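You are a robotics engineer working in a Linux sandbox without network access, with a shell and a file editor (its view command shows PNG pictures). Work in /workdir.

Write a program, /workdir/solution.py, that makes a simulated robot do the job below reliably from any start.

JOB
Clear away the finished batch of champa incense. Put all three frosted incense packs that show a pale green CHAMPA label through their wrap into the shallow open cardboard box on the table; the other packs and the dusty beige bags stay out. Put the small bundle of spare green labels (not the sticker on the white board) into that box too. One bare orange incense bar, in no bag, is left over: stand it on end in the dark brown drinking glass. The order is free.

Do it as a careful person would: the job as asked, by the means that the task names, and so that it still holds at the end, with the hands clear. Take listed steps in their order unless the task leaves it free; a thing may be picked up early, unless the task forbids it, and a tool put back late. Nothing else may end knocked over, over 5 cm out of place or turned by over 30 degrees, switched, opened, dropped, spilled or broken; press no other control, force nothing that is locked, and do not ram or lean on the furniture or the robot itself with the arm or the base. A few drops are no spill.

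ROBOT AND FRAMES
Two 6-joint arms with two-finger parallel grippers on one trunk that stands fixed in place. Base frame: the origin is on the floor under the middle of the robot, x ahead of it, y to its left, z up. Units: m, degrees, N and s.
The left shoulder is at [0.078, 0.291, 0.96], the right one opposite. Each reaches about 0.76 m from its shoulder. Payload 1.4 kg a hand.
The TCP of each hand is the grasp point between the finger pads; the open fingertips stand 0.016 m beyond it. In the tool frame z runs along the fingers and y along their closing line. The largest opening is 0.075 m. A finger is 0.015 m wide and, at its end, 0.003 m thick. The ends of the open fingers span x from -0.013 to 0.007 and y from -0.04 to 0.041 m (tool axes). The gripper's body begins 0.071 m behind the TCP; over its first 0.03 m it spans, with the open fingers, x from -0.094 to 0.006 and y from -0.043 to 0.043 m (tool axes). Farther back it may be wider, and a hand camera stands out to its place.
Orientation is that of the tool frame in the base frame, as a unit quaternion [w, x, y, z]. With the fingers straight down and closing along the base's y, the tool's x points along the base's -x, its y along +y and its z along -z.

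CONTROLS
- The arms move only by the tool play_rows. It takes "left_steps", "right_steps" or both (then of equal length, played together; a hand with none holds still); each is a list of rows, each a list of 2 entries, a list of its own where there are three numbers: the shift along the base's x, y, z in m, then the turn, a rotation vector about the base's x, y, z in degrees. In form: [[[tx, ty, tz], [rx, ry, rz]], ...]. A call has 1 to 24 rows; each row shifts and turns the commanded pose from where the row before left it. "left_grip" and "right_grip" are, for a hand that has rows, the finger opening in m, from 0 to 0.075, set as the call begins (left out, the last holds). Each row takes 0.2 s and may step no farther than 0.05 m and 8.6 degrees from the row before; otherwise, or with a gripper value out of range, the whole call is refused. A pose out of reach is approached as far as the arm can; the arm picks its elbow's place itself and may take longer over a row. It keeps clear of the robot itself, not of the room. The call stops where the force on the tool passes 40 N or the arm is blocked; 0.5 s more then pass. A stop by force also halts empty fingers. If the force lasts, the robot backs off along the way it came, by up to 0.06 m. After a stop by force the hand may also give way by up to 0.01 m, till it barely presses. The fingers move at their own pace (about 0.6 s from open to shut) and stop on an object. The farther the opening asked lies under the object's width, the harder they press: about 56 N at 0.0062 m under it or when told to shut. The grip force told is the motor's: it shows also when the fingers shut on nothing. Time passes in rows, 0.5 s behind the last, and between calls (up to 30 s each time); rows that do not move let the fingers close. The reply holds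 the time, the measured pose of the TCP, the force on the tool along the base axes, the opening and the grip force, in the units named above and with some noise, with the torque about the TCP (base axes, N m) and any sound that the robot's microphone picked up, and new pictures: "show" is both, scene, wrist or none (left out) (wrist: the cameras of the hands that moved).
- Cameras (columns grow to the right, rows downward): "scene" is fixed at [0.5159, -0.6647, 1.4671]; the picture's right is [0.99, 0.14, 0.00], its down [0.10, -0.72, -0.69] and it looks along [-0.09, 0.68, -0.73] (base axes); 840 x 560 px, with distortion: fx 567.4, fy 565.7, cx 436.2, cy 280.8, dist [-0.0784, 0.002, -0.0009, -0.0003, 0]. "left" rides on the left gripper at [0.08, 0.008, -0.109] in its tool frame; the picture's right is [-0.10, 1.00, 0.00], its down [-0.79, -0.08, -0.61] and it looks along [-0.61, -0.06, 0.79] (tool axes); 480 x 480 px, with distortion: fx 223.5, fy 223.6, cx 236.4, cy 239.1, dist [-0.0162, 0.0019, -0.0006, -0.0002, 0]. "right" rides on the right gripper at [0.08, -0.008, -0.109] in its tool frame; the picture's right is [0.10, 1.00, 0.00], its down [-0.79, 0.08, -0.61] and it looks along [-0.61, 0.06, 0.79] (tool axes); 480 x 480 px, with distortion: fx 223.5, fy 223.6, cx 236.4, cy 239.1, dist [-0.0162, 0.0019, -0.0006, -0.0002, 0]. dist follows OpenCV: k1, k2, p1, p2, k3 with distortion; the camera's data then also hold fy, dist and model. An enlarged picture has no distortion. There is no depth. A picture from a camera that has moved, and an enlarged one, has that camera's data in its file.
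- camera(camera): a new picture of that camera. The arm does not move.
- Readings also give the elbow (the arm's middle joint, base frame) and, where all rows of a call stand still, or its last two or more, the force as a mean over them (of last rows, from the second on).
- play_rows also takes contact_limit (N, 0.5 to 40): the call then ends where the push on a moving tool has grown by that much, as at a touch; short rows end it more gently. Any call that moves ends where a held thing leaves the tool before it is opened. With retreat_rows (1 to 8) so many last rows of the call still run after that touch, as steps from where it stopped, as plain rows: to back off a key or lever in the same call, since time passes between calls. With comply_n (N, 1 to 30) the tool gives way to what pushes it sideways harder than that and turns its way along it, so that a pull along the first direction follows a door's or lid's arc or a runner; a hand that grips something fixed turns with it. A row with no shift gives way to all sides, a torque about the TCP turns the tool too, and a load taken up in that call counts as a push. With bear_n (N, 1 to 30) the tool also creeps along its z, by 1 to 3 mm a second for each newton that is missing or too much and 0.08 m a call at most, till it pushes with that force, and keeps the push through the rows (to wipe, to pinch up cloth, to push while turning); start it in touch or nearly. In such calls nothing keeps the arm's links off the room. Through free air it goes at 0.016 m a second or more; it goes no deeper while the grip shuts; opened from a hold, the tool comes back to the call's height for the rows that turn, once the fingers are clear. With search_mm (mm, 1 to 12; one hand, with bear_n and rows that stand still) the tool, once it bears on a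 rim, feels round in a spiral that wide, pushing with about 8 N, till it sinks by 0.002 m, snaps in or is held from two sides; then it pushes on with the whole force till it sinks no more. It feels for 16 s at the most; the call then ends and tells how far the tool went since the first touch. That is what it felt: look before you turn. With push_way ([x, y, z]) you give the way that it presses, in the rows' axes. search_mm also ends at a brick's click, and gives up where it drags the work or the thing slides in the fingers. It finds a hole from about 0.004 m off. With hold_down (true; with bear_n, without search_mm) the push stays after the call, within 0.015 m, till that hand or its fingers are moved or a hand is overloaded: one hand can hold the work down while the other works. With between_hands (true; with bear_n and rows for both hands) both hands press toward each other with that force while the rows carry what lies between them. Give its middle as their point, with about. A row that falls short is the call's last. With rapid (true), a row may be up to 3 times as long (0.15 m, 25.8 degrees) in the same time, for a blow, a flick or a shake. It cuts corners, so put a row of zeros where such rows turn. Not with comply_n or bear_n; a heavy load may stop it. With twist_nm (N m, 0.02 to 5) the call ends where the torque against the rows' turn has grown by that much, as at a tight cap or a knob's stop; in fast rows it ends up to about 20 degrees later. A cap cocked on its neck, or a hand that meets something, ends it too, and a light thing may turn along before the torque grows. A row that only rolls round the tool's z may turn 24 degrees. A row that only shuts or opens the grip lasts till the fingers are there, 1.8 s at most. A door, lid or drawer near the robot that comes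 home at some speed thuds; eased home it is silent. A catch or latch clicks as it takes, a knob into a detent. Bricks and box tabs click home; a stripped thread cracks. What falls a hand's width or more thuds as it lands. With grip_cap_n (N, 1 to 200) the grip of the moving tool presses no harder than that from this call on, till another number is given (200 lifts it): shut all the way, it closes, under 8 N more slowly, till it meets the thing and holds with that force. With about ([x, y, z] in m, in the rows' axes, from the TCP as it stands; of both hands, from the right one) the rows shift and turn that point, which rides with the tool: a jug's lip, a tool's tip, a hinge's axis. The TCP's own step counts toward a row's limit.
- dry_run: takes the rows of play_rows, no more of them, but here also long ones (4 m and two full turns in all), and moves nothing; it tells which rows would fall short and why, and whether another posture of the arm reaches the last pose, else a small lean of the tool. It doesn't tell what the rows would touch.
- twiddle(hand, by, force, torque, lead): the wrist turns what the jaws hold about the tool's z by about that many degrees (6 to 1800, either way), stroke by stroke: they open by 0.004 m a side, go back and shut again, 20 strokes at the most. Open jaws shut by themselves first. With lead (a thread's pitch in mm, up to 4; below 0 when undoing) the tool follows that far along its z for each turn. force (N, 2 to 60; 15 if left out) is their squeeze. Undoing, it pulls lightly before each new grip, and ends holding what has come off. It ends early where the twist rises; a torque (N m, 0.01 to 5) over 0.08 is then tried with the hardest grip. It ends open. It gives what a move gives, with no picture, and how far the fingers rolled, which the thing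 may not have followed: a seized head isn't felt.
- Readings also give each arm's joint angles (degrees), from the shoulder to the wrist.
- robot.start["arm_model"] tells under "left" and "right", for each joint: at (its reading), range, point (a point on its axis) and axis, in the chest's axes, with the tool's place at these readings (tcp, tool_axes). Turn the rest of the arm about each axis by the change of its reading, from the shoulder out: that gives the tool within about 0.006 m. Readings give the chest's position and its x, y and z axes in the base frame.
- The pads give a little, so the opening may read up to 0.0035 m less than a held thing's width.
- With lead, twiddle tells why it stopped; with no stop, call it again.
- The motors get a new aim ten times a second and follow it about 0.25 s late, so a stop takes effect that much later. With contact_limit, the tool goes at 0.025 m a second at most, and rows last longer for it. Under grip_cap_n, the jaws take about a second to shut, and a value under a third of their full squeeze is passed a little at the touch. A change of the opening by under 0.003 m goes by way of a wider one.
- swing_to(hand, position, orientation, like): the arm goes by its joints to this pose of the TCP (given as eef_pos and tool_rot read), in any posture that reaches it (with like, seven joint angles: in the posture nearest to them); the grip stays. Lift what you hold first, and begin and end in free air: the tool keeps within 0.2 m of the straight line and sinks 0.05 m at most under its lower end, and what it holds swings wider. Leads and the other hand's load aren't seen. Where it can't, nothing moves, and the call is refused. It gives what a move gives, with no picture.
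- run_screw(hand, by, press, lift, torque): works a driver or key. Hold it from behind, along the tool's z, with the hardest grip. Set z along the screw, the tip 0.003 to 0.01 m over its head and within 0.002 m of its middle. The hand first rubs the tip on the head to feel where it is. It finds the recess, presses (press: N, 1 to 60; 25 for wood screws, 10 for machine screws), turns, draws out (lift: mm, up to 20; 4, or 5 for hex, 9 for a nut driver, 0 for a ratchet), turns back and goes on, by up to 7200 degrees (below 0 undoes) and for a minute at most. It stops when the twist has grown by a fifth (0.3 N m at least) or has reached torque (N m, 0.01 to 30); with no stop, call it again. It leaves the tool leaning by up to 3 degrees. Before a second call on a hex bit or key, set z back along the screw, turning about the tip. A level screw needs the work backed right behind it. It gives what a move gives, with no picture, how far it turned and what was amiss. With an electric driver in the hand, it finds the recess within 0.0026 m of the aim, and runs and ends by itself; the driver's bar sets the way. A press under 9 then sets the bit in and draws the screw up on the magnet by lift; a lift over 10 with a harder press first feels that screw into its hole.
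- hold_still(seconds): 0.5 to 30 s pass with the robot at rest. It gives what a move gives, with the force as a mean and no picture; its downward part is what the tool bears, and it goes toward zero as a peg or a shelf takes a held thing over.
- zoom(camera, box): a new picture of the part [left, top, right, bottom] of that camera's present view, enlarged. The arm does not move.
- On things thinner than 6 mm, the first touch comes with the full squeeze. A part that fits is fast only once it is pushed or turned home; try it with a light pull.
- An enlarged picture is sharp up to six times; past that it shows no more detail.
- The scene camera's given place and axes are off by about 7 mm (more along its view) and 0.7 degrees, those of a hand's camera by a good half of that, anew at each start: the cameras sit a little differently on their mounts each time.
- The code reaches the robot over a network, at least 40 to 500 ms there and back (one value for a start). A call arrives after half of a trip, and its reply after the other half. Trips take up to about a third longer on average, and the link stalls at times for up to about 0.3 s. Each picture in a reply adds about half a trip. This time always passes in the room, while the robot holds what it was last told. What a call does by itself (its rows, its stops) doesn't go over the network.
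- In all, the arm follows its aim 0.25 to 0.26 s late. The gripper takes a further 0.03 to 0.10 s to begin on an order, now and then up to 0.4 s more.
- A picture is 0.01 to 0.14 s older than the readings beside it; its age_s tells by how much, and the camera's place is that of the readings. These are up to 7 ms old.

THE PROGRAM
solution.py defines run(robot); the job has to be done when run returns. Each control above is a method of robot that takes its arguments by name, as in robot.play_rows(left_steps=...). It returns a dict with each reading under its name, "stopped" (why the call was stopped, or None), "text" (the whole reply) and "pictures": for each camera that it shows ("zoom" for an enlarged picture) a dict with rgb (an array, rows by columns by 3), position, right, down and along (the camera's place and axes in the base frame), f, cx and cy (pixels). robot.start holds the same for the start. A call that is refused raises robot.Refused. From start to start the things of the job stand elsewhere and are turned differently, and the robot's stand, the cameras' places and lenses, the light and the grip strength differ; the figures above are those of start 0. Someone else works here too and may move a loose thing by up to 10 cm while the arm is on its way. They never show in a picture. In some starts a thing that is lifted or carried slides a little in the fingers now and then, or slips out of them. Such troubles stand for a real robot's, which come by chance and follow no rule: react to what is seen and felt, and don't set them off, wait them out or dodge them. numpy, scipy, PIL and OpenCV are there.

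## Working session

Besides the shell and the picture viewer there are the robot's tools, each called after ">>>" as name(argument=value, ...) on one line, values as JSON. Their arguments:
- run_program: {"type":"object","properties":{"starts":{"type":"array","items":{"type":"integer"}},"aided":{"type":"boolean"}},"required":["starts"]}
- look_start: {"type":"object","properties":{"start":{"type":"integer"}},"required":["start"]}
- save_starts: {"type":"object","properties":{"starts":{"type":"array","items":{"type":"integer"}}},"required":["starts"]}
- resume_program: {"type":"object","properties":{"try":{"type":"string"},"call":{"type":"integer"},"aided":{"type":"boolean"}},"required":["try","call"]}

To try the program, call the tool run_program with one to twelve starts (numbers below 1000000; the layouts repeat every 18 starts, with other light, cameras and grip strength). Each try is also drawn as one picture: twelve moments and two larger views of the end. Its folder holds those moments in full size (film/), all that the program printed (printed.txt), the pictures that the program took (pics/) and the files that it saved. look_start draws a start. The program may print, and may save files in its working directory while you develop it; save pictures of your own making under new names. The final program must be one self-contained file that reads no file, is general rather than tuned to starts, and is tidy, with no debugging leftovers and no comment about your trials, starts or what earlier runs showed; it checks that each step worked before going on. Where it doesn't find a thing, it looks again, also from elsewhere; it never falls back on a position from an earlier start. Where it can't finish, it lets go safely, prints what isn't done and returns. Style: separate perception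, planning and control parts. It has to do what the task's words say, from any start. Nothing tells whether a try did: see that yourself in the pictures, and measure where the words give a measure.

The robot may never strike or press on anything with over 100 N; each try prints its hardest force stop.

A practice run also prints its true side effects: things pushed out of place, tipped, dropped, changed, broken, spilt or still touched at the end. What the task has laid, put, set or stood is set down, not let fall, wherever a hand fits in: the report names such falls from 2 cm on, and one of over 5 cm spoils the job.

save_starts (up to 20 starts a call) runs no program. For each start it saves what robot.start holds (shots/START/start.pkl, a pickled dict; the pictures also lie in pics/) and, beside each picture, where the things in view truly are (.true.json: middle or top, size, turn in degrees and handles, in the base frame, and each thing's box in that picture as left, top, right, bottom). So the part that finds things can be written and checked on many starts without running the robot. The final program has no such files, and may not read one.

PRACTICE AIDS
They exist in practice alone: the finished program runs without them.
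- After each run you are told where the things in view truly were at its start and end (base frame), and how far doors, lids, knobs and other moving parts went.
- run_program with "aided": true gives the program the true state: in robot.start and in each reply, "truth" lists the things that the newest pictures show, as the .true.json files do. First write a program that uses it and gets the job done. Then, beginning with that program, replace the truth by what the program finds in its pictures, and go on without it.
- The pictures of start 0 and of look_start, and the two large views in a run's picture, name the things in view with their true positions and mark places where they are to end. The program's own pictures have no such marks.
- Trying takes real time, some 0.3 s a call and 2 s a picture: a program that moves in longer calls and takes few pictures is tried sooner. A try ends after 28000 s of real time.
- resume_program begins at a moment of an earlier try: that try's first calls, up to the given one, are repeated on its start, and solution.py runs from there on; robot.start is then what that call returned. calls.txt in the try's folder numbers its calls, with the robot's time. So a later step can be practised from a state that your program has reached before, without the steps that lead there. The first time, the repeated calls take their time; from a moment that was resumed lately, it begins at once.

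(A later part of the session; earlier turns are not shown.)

View /workdir/runs/018_start147/film.png

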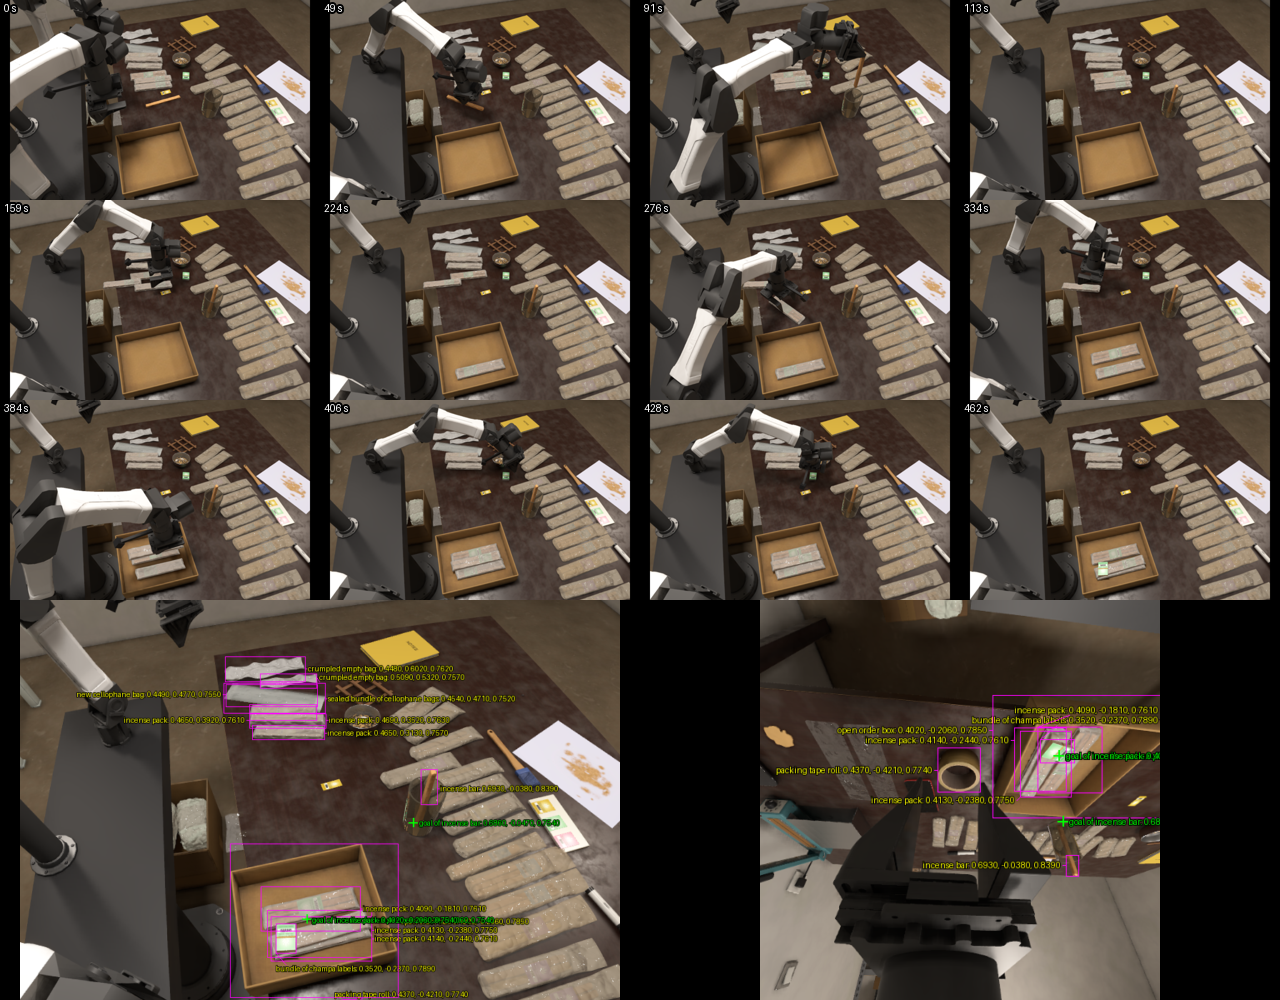

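```bash
cd /workdir; cat src/20_views.py src/35_survey.py
```

```text
# ======================================================================================
# Perception: pictures, their resampling onto level planes, and the cameras' true places
# ======================================================================================

class Grid:
    """A raster over a level rectangle; rows run along its heading, columns to the left of it."""

    def __init__(self, centre, size, step, heading=0.0):
        self.step, self.heading = step, heading
        self.shape = tuple(int(round(s / step)) | 1 for s in size)
        self.centre = np.array(centre[:2], float)
        self.axes = np.array([unit(heading), unit(heading + np.pi / 2)])
        self.middle = (np.array(self.shape) - 1) / 2

    @classmethod
    def over(cls, area, step):
        x0, x1, y0, y1 = area
        return cls(((x0 + x1) / 2, (y0 + y1) / 2), (x1 - x0, y1 - y0), step)

    def place(self, cells):
        return self.centre + (np.asarray(cells) - self.middle) * self.step @ self.axes

    def cell(self, places):
        return (np.asarray(places)[..., :2] - self.centre) @ self.axes.T / self.step + self.middle

    def places(self):
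        return self.place(np.moveaxis(np.indices(self.shape), 0, -1))


class View:
    """One picture, the pose that it was taken from, and which of its pixels the robot hides.

    `error` tells how far the camera truly lies from where it is read.  For the scene camera it is
    a rotation vector and a shift; for a hand's camera it is an offset of each joint of its arm.
    """

    def __init__(self, picture, camera, error, reply):
        self.camera, self.error = camera, error
        self.focal = np.array([picture["f"], picture.get("fy", picture["f"])], float)
        self.middle = np.array([picture["cx"], picture["cy"]], float)
        self.distortion = list(picture.get("dist", [0, 0, 0, 0, 0]))
        self.read_origin = np.array(picture["position"], float)
        self.read_axes = np.array([picture["right"], picture["down"], picture["along"]], float).T
        if camera in HANDS:
            self.tool = read_pose(reply, camera)
            self.joints = arm_joints(camera, *self.tool)
        rgb = np.asarray(picture["rgb"], np.uint8)
        self.pixels = np.dstack([rgb, np.full(rgb.shape[:2], 255, np.uint8)])
        self._hide_robot(reply)

    def pose(self, error=None):
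        """The camera's true origin and axes."""
        error = self.error if error is None else error
        if self.camera not in HANDS:
            return self.read_origin + error[3:], turn(error[:3]) @ self.read_axes
        position, axes = arm_pose(self.camera, self.joints + error)
        rotation = axes @ self.tool[1].T
        return position + rotation @ (self.read_origin - self.tool[0]), rotation @ self.read_axes

    def project(self, points, error=None):
        origin, axes = self.pose(error)
        local = (np.asarray(points) - origin) @ axes
        depth = np.maximum(local[..., 2], 1e-4)
        x, y = local[..., 0] / depth, local[..., 1] / depth
        k1, k2, p1, p2, _ = self.distortion
        r2 = np.minimum(x * x + y * y, 3.0)
        gain = 1 + k1 * r2 + k2 * r2 * r2
        x, y = (x * gain + 2 * p1 * np.clip(x * y, -3, 3) + p2 * (r2 + 2 * np.minimum(x * x, 3)),
                y * gain + 2 * p2 * np.clip(x * y, -3, 3) + p1 * (r2 + 2 * np.minimum(y * y, 3)))
        return np.clip(np.stack([x, y], -1) * self.focal + self.middle, -9999, 9999)

    def sample(self, points, blur=0.0):
        """Colours at an array of points (two leading axes), and whether each is truly seen."""
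        pixels = cv2.GaussianBlur(self.pixels, (0, 0), blur) if blur > 0.4 else self.pixels
        taken = cv2.remap(pixels, self.project(points).astype(np.float32), None, cv2.INTER_LINEAR)
        return taken[..., :3].astype(np.float32), taken[..., 3] > 240

    def ortho(self, grid, z):
        """The picture as it would look from straight above if all lay at height z."""
        return self.sample(at_height(grid.places(), z), 0.4 * grid.step / self.pixel_size(grid.centre))

    def painted(self, values):
        """The same view with a grey picture of values from 0 to 1 in place of its own."""
        other = copy.copy(self)
        other.pixels = np.dstack([np.clip(255 * values, 0, 255).astype(np.uint8)] * 3 + [self.pixels[..., 3]])
        return other

    def pixel_size(self, place):
        origin, axes = self.pose()
        return max((at_height(place, TABLE_Z) - origin) @ axes[:, 2], 0.15) / self.focal[0]

    def hide(self, points, margin=2, error=None):
        """Mark the outline of these points as hidden."""
        self.pixels[self.covered(points, margin, error), 3] = 0

    def covered(self, points, margin, error=None):
        """The pixels within the outline of these points."""
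        mask = np.zeros(self.pixels.shape[:2], np.uint8)
        hull = cv2.convexHull(self.project(np.reshape(points, (-1, 3)), error).astype(np.int32))
        cv2.fillConvexPoly(mask, hull, 1)
        return cv2.polylines(mask, [hull], True, 1, 2 * margin) > 0

    def _hide_robot(self, reply):
        origin, axes = self.pose()
        circle = unit(np.arange(12) * np.pi / 6)
        for hand in HANDS:
            if hand == self.camera:
                position, tool = self.tool
                for side in (-1, 1):
                    rings = position + finger_rings(reply[hand + "_grip_width"], side) @ tool.T
                    for k in range(len(rings) - 1):
                        self.hide(rings[k:k + 2], int(0.045 * self.focal[0]), np.zeros(6))
                plate = np.array(list(itertools.product((-0.094, 0.01), (-0.06, 0.06), (-0.07, -0.1))))
                self.hide(position + plate @ tool.T, 8, np.zeros(6))
                continue
            for *centre, radius in arm_spheres(reply, hand):
                ray = centre - origin
                if ray @ axes[:, 2] > 1.2 * radius:
                    across = np.linalg.svd(ray[None])[2][1:]
                    self.hide(centre + 1.05 * radius * circle @ across)


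def blur_seen(values, seen, sigma):
    """A Gaussian mean over the seen cells alone."""
    weight = cv2.GaussianBlur(seen.astype(np.float32), (0, 0), sigma) + 1e-4
    if values.ndim == 3:
        seen, weight = seen[..., None], weight[..., None]
    return cv2.GaussianBlur((values * seen).astype(np.float32), (0, 0), sigma) / weight


def log_colour(rgb):
    return np.log(np.asarray(rgb, np.float32) + 6)


def texture(view, grid, z, bare):
    """Fine pattern of brightness and of red against green; if `bare`, of the dark table alone."""
    rgb, seen = view.ortho(grid, z)
    logs = log_colour(rgb)
    planes = np.dstack([logs.mean(2), 3 * (logs[..., 0] - logs[..., 1])])
    if bare and seen.any():
        light = planes[..., 0]
        steep = np.hypot(*np.gradient(light)) / grid.step > 60
        things = (light > np.percentile(light[seen], 25) + 0.7) | steep
        seen &= ~ndimage.binary_dilation(things & seen, iterations=2)
    fine = blur_seen(planes, seen, 0.002 / grid.step) - blur_seen(planes, seen, 0.010 / grid.step)
    contrast = np.sqrt(blur_seen(fine * fine, seen, 0.008 / grid.step) + 0.03 ** 2)
    return (fine / contrast * seen[..., None]).astype(np.float32), seen


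class Registration:
    """Finds the cameras' true poses by matching hand pictures of the table with scene pictures."""

    THINGS_Z = TABLE_Z + 0.009
    SCENE_SPREAD = np.array([0.6 * DEG] * 3 + [0.007] * 3)
    ARM_SPREAD = np.array([1.2, 2.5, 2.5, 3.5, 2.0, 3.5]) * DEG
    POSTURE_SPREAD = np.array([0.3, 0.35, 0.4, 0.8, 0.6, 0.5]) * DEG
    TOOL_SPREAD = 0.009
    # From coarse to fine: the raster's step, a patch's size, how far it is sought, a match's doubt.
    LEVELS = ((0.004, 0.09, 0.1, 0.008), (0.003, 0.07, 0.03, 0.004),
              (0.002, 0.05, 0.012, 0.002), (0.002, 0.05, 0.008, 0.0012))

    def __init__(self):
        self.errors = {camera: np.zeros(6) for camera in CAMERAS}
        self.matches = {}                    # hand view -> (scene view, both views' rays, which are bare)

    def calibrate(self, scene, views):
        """Find the errors of all three cameras from a scene picture and hand pictures."""
        for *level, slack in self.LEVELS:
            for view in views:
                self._match_all(scene, view, *level)
            self._solve_all(scene, views, slack)

    def locate(self, scene, view):
        """Find the error of one hand picture against the scene camera; a sure one improves its arm's."""
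        usual, spread = self.errors[view.camera], 3 * self.POSTURE_SPREAD
        for *level, slack in self.LEVELS[1:2] + self.LEVELS[1:]:
            self._match_all(scene, view, *level)

            def residuals(scaled):
                return np.r_[scaled, self._strain(view, scene.error, usual + scaled * spread, slack)]

            view.error = usual + spread * least_squares(residuals, (view.error - usual) / spread, max_nfev=30).x
        support = self._support(view)
        if support < 10:
            view.error = usual
        elif support >= 25:
            self.errors[view.camera] = (usual + view.error) / 2
        return support

    def _match_all(self, scene, view, step, patch, reach):
        kinds = (False, True) if reach < 0.02 else (False,)
        found = [self._match(scene, view, step, patch, reach, bare) for bare in kinds]
        self.matches[view] = (scene, *(np.concatenate(part) for part in zip(*found)))

    def _match(self, scene, view, step, patch, reach, bare):
        grid, z = Grid(view.tool[0], (0.9, 1.0), step), TABLE_Z if bare else self.THINGS_Z
        (fixed, fixed_seen), (moving, moving_seen) = (texture(v, grid, z, bare) for v in (scene, view))
        half, search = int(patch / step / 2), int(reach / step)
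        origin = view.pose()[0]
        found = []
        for i, j in itertools.product(*(range(half + search, n - half - search, half) for n in grid.shape)):
            box = np.s_[i - half:i + half + 1, j - half:j + half + 1]
            oblique = np.linalg.norm(grid.place((i, j)) - origin[:2]) / (origin[2] - TABLE_Z)
            if oblique > 1.9 or min(moving_seen[box].mean(), fixed_seen[box].mean()) < 0.55:
                continue
            around = fixed[i - half - search:i + half + search + 1, j - half - search:j + half + search + 1]
            scores = cv2.matchTemplate(around, moving[box], cv2.TM_CCOEFF_NORMED)
            peak = np.unravel_index(scores.argmax(), scores.shape)
            if scores[peak] > 0.4 and all(0 < p < 2 * search for p in peak):
                found.append((i, j, *(refine_peak(scores, peak) - search)))
        found = np.array(found).reshape(-1, 4)
        if search * step > 0.05 and len(found):
            found = found[self._consensus(found, 0.012 / step)]
        places = grid.place(found[:, :2] + found[:, 2:]), grid.place(found[:, :2])
        rays = [(at_height(p, z) - v.pose()[0]) @ v.pose()[1] for p, v in zip(places, (scene, view))]
        return (*rays, np.full(len(found), bare))

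    @staticmethod
    def _consensus(found, tolerance):
        """The matches that agree with the best-supported smooth field of shifts."""
        random = np.random.default_rng(0)
        basis = np.c_[found[:, :2] - found[:, :2].mean(0), np.ones(len(found))]
        best = np.zeros(len(found), bool)
        for _ in range(600):
            some = random.integers(len(found), size=3)
            model = np.linalg.lstsq(basis[some], found[some, 2:], rcond=None)[0]
            agree = np.linalg.norm(basis @ model - found[:, 2:], axis=1) < tolerance
            if np.abs(model[:2]).max() < 0.3 and agree.sum() > best.sum():
                best = agree
        return best

    def _misses(self, view, scene_error, hand_error, slack):
        """How far the matched rays miss each other, allowing for the unknown height of things."""
        scene, *rays, bare = self.matches[view]
        z, doubt = np.where(bare, TABLE_Z, self.THINGS_Z)[:, None], np.where(bare, 0.0, 0.02)
        hits, leans = [], []
        for camera, error, ray in zip((scene, view), (scene_error, hand_error), rays):
            origin, axes = camera.pose(error)
            ray = ray @ axes.T
            leans.append(ray[:, :2] / np.minimum(ray[:, 2:], -1e-3))
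            hits.append(origin[:2] + leans[-1] * (z - origin[2]))
        miss, parallax = hits[0] - hits[1], leans[0] - leans[1]
        length = np.linalg.norm(parallax, axis=1) + 1e-6
        along = parallax / length[:, None]
        return np.c_[(miss * along).sum(1) / np.hypot(slack, doubt * length),
                     (miss[:, 0] * along[:, 1] - miss[:, 1] * along[:, 0]) / slack]

    def _strain(self, view, scene_error, hand_error, slack):
        """The misses, with the large ones of false matches toned down."""
        miss = self._misses(view, scene_error, hand_error, slack)
        size = np.linalg.norm(miss, axis=1, keepdims=True) + 1e-9
        return (0.5 * miss / size * np.sqrt(4 * np.log1p(size ** 2 / 4))).ravel()

    def _solve_all(self, scene, views, slack):
        spread = np.array([self.SCENE_SPREAD] + [self.ARM_SPREAD] * 2 + [self.POSTURE_SPREAD] * len(views))
        arms = [CAMERAS.index(view.camera) for view in views]

        def residuals(scaled):
            errors = scaled.reshape(-1, 6) * spread
            parts = [scaled]
            for view, error in zip(views, errors[arms] + errors[3:]):
                parts.append((arm_pose(view.camera, view.joints + error)[0] - view.tool[0]) / self.TOOL_SPREAD)
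                parts.append(self._strain(view, errors[0], error, slack))
            return np.concatenate(parts)

        start = np.array([self.errors[c] for c in CAMERAS] + [v.error - self.errors[v.camera] for v in views])
        errors = least_squares(residuals, (start / spread).ravel(), max_nfev=30).x.reshape(-1, 6) * spread
        self.errors.update(zip(CAMERAS, errors))
        for view, error in zip([scene, *views], [errors[0], *(errors[arms] + errors[3:])]):
            view.error = error

    def _support(self, view):
        """How many of a hand picture's matches fit the solution."""
        misses = self._misses(view, self.errors["scene"], view.error, 0.0015)
        return int((np.linalg.norm(misses, axis=1) < 1.5).sum())


def refine_peak(scores, peak):
    """The place of a maximum between the cells, from a parabola along each axis."""
    place = np.array(peak, float)
    for axis, step in enumerate(np.eye(scores.ndim, dtype=int)):
        if 0 < peak[axis] < scores.shape[axis] - 1:
            before, here, after = (scores[tuple(peak + k * step)] for k in (-1, 0, 1))
            place[axis] += (before - after) / (2 * min(before - 2 * here + after, -1e-9))
    return place


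# ======================================================================================
# Perception: keeping track of the whole table
# ======================================================================================

@dataclass
class Scene:
    """What is known of the table."""
    edge: float
    clutter: Clutter
    viewpoint: np.ndarray
    box: Thing = None
    glass: Thing = None
    bowls: list = field(default_factory=list)
    loose: list = field(default_factory=list)        # things of the job that lie on the table
    boxed: list = field(default_factory=list)        # those that lie in the box
    bar_stands: bool = False
    dropped: dict = field(default_factory=dict)      # for each kind the last thing that has slipped from the fingers
    misses: list = field(default_factory=list)       # outlines of dropped things at which the fingers found nothing

    @property
    def area(self):
        return self.edge + 0.01, 0.8, -0.55, 0.42

    def to_do(self, kind):
        """How many things of a kind are not yet where they belong."""
        done = sum(thing.kind == kind for thing in self.boxed) + (kind == "bar" and self.bar_stands)
        return COUNTS[kind] - done

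    def unseen(self):
        """The kinds of things that are needed and have not been found."""
        lost = [kind for kind in COUNTS if sum(thing.kind == kind for thing in self.loose) < self.to_do(kind)]
        return lost + [kind for kind in ("box", "glass") if getattr(self, kind) is None]

    def things(self):
        return [thing for thing in (self.box, self.glass, *self.bowls, *self.loose) if thing]

    def is_home(self, thing):
        """Whether a pack or the bundle lies in the box, under its rim."""
        box = self.box
        return thing.kind != "bar" and box is not None and box.outside(thing.centre) < 0 and thing.top < box.top

    def out_of_sight(self, places):
        """Whether the box or the glass hides places on the table from the scene camera."""
        holders = [holder for holder in (self.box, self.glass) if holder]
        return screened(at_height(places, TABLE_Z + 0.01), self.viewpoint, holders)

    def unexplained(self, places):
        """Whether places are on the table and nothing is known to lie there."""
        free = (places[..., 0] > self.edge) & (self.out_of_sight(places) | ~self.clutter.taken_at(places))
        return np.all([free] + [thing.outside(places) > 0 for thing in self.bowls + self.loose + self.boxed], 0)

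    def ground(self):
        """A function that tells for places how high whatever lies or stands there reaches."""
        grid = self.clutter.grid
        places, within_box = grid.places(), -self.box.outside(grid.places())
        heights = TABLE_Z + SIZES["pack"][2] * (self.clutter.taken & ~self.out_of_sight(places))
        heights = np.select([within_box > BOX_WALL, within_box > 0], [BOX_FLOOR, self.box.top], heights)
        for thing in self.bowls + self.loose + self.boxed:
            heights = np.maximum(heights, thing.top * (thing.outside(places) < 0))
        return lambda at: ndimage.map_coordinates(heights, np.moveaxis(grid.cell(at), -1, 0), order=0, mode="nearest")


COUNTS = {"bar": 1, "pack": 3, "bundle": 1}


def turned_like(thing, earlier):
    """The same pose, with the one of its two headings that is nearer to the earlier one."""
    return replace(thing, heading=earlier.heading + wrap(thing.heading - earlier.heading, np.pi))


class Eyes:
    """Takes and reads the pictures."""

    def __init__(self, robot):
        self.robot = robot
        self.registration = Registration()
        self.errors = self.registration.errors
        self.scene = self.overview = None
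        self.reply, self.close_ups = robot.start, []
        self.freshest = {}                   # for each camera, the highest freshness of a pack so far

    def view(self, reply, camera):
        if camera == "scene":
            self.reply, self.close_ups = reply, []
        return View(reply["pictures"][camera], camera, self.errors[camera], reply)

    def calibrate(self, reply, hand_views):
        overview = self.view(reply, "scene")
        self.registration.calibrate(overview, hand_views)
        edge = find_table_edge([overview, *hand_views])
        self.scene = Scene(edge, Clutter(edge), overview.pose()[0])

    def located(self, reply, hand, held=None):
        """A hand's picture with its true pose; `held` are tool-frame points of a thing in that hand."""
        view = self.view(reply, hand)
        if held is not None:
            view.hide(view.tool[0] + held @ view.tool[1].T, 20, np.zeros(6))
        self.registration.locate(self.overview, view)
        return view

    def close_up(self, view, points):
        """An enlarged part of the newest scene picture that shows these points."""
        if view.camera != "scene":
            return view
        for close in self.close_ups:
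            pixels = close.project(points)
            if (pixels > 0).all() and (pixels < close.pixels.shape[1::-1]).all():
                return close
        pixels, whole = view.project(points), np.array(view.pixels.shape[1::-1])
        size = whole * np.clip((1.5 * np.ptp(pixels, axis=0) / whole).max(), 0.25, 1)
        corner = np.clip((pixels.min(0) + pixels.max(0) - size) / 2, 0, whole - size)
        zoom = self.robot.zoom(camera="scene", box=[int(v) for v in (*corner, *(corner + size))])
        self.close_ups.append(View(zoom["pictures"]["zoom"], "scene", view.error, self.reply))
        return self.close_ups[-1]

    def survey(self, reply, hand_views=(), slipped=None):
        """Take stock in a scene picture with the arms out of the way, and in hand pictures.

        What looks as it did is kept, and the rest is sought all over the table.
        """
        scene, before, self.overview = self.scene, self.overview, self.view(reply, "scene")
        views = [self.overview, *hand_views]
        self.find_holders(views)
        self._find_bowls(views)
        if slipped:
            self._find_slipped(slipped, arrivals(before, self.overview, slipped))
        alike = {thing: likeness(thing.view, self.overview, thing) if thing.view.camera == "scene" else 1.0
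                 for thing in scene.loose}
        scene.loose = [thing for thing, value in alike.items() if value > 0.95]
        doubtful = [thing for thing, value in alike.items() if 0.65 < value <= 0.95]
        for kind in ("pack", "bar", "bundle"):
            for view in views:
                if kind in scene.unseen():
                    self._add(self._find(view, kind))
        self._add(doubtful)
        for thing, view in itertools.product(scene.dropped.values(), views):
            if thing.kind != "bar" and thing.kind in scene.unseen():
                self._add(self._find_fallen(thing, view, paleness(view), scene.unexplained, 0.45))
        scene.clutter.update(self.overview, hand_views, scene.things())

    def find_holders(self, views):
        """Find the box and the glass; what lies in the box goes with it."""
        scene, area = self.scene, (self.scene.edge, 0.8, -0.45, 0.4)
        old, box, glass = scene.box, None, None
        for view in views:
            box = box or (old and refit(view, old)) or find_box(view, area)
            near = find_rings(view, "glass", around(scene.glass.centre, 0.012), 0.45) if scene.glass else []
            glass = glass or (near[0] if near else find_glass(view, area))
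        if old and box:
            box = turned_like(box, old)
            scene.boxed = [replace(t, centre=box.centre + old.local(t.centre) @ box.axes,
                                   heading=t.heading + box.heading - old.heading) for t in scene.boxed]
        scene.box, scene.glass = box or old, glass or scene.glass

    def _find_bowls(self, views):
        """Find the low round things; the rim and the foot of the glass look like them too."""
        scene = self.scene
        for view in views if scene.glass else ():
            origin = view.pose()[0]
            above = origin[2] - TABLE_Z - np.array([SIZES["bowl"][2], SIZES["glass"][2]])
            mimics = scene.glass.centre, origin[:2] + (scene.glass.centre - origin[:2]) * above[0] / above[1]
            for bowl in find_rings(view, "bowl", scene.area, 0.58):
                others = [b for b in scene.bowls if np.linalg.norm(b.centre - bowl.centre) > 0.13]
                apart = np.linalg.norm(bowl.centre - mimics, axis=1).min() > 0.06
                if apart and (view is self.overview or len(others) == len(scene.bowls) < 2):
                    scene.bowls = others + [bowl]

    def _find_slipped(self, thing, news):
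        """Find what has just slipped from the fingers by what is new in the scene picture."""
        scene = self.scene
        if thing.kind == "bar":
            mouth = replace(scene.glass, foot=scene.glass.top - 0.02, size=(0.06, 0.06, 0.06))
            filled = news.pixels[news.covered(block_points(mouth), 1), 0].mean() > 0.05 * 255
            scene.bar_stands = bool(filled) and self.bar_is_in_glass(self.overview)
        found = self._find_fallen(thing, self.overview, news, lambda places: places[..., 0] > scene.edge, 0.3)
        scene.boxed += filter(scene.is_home, found)
        self._add(found)

    def _find_fallen(self, thing, view, marked, wanted, least):
        found = find_fallen(marked, thing, self.scene.ground(), (self.scene.box, self.scene.glass), wanted)
        return [replace(found, view=view, fallen=True)] if found and found.score > least else []

    def _add(self, things):
        for thing in things:
            if thing.kind in self.scene.unseen() and self._is_new(thing):
                self.scene.loose.append(thing)

    def _is_new(self, thing):
        """Whether this is a thing to fetch and no part of a known one; only what was dropped may lie on that."""
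        scene = self.scene
        known = any(other.kind == thing.kind and overlap(thing, other) and thing.foot < other.top - 0.005
                    for other in scene.loose)
        phantom = thing.fallen and sum(overlap(thing, miss) for miss in scene.misses) >= 2
        if known or phantom or scene.is_home(thing):
            return False
        return thing.kind in scene.dropped or all(
            other.outside(thing.centre) > 0 for other in scene.things() if other is not scene.glass)

    def _find(self, view, kind):
        """The things of a kind that a view shows and that are not yet known, likeliest first."""
        rough = [thing for thing in search(view, kind, self.scene.area, 12)
                 if thing.score > 0.7 * MODELS[kind].least and self._is_new(thing)]
        rough = self._fresh(view, rough)[:5] if kind == "pack" else rough[:2]
        found = [refit(self.close_up(view, block_points(t, 0.025)), self._settled(t)) for t in rough]
        found = distinct([replace(t, view=view) for t in found if t and t.score > MODELS[kind].sure])
        return sorted(found, key=lambda t: t.foot)

    def _settled(self, thing):
        box = self.scene.box
        return replace(thing, foot=BOX_FLOOR if box and box.outside(thing.centre) < 0 else TABLE_Z)

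    def _fresh(self, view, packs):
        """Those that are not dusty bags with a greenish stain, in this view or in the scene camera's."""
        values = [pack_freshness(view, pack) for pack in packs]
        best = max([self.freshest.get(view.camera, -1)] + [v for v, p in zip(values, packs) if p.score > 0.5])
        self.freshest[view.camera] = best
        return [pack for pack, value in zip(packs, values) if value > best - 0.15 and (
            view is self.overview or self.scene.out_of_sight(pack.spine()).any()
            or pack_freshness(self.overview, pack) > self.freshest.get("scene", -1) - 0.15)]

    def confirm(self, thing, close, whole, unmoved):
        """The exact pose of a thing that a hand hovers over, or None if it is no longer there.

        If it is known to be `unmoved`, a large difference is the hand's own and is made up for.
        The flatter the hand's camera looks along a way, the less it is trusted that way.
        """
        found = refit(close, thing, 0.03)
        if found and found.score > 0.6 * thing.score:
            along, across = thing.local(found.centre)
            clear = found.score > 0.9 * thing.score and not thing.fallen
            if abs(along) < 0.016 and abs(across) < 0.012 or clear and unmoved:
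                origin = close.pose()[0]
                slant = np.maximum((thing.local(origin) / (origin[2] - thing.top)) ** 2, 1)
                shift = np.array([along if thing.kind == "bundle" else along / 2, across]) / slant
                swing = np.clip(wrap(found.heading - thing.heading, np.pi), -5 * DEG, 5 * DEG)
                return replace(thing, centre=thing.centre + shift @ thing.axes, heading=thing.heading + swing)
            if clear:
                return None
        alike = max(likeness(thing.view, close, thing, 0.006), likeness(thing.view, whole, thing) - 0.2)
        return thing if unmoved or alike > 0.45 else None

    def bar_foot_error(self, view, foot, top):
        """The true place of a hanging bar's foot less the expected one, or None if it is not seen."""
        points = np.array([foot, top])[:, None] + 0.045 * np.vstack([np.eye(3), -np.eye(3)])
        shift, score = find_bar_foot(self.close_up(view, points.reshape(-1, 3)), foot, top)
        return shift if score > 0.3 else None

    def bar_is_in_glass(self, view):
        tall = replace(self.scene.glass, size=(0.1, 0.1, 0.18))
        return bar_in_glass(self.close_up(view, block_points(tall)), self.scene.glass) > 0.3
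```

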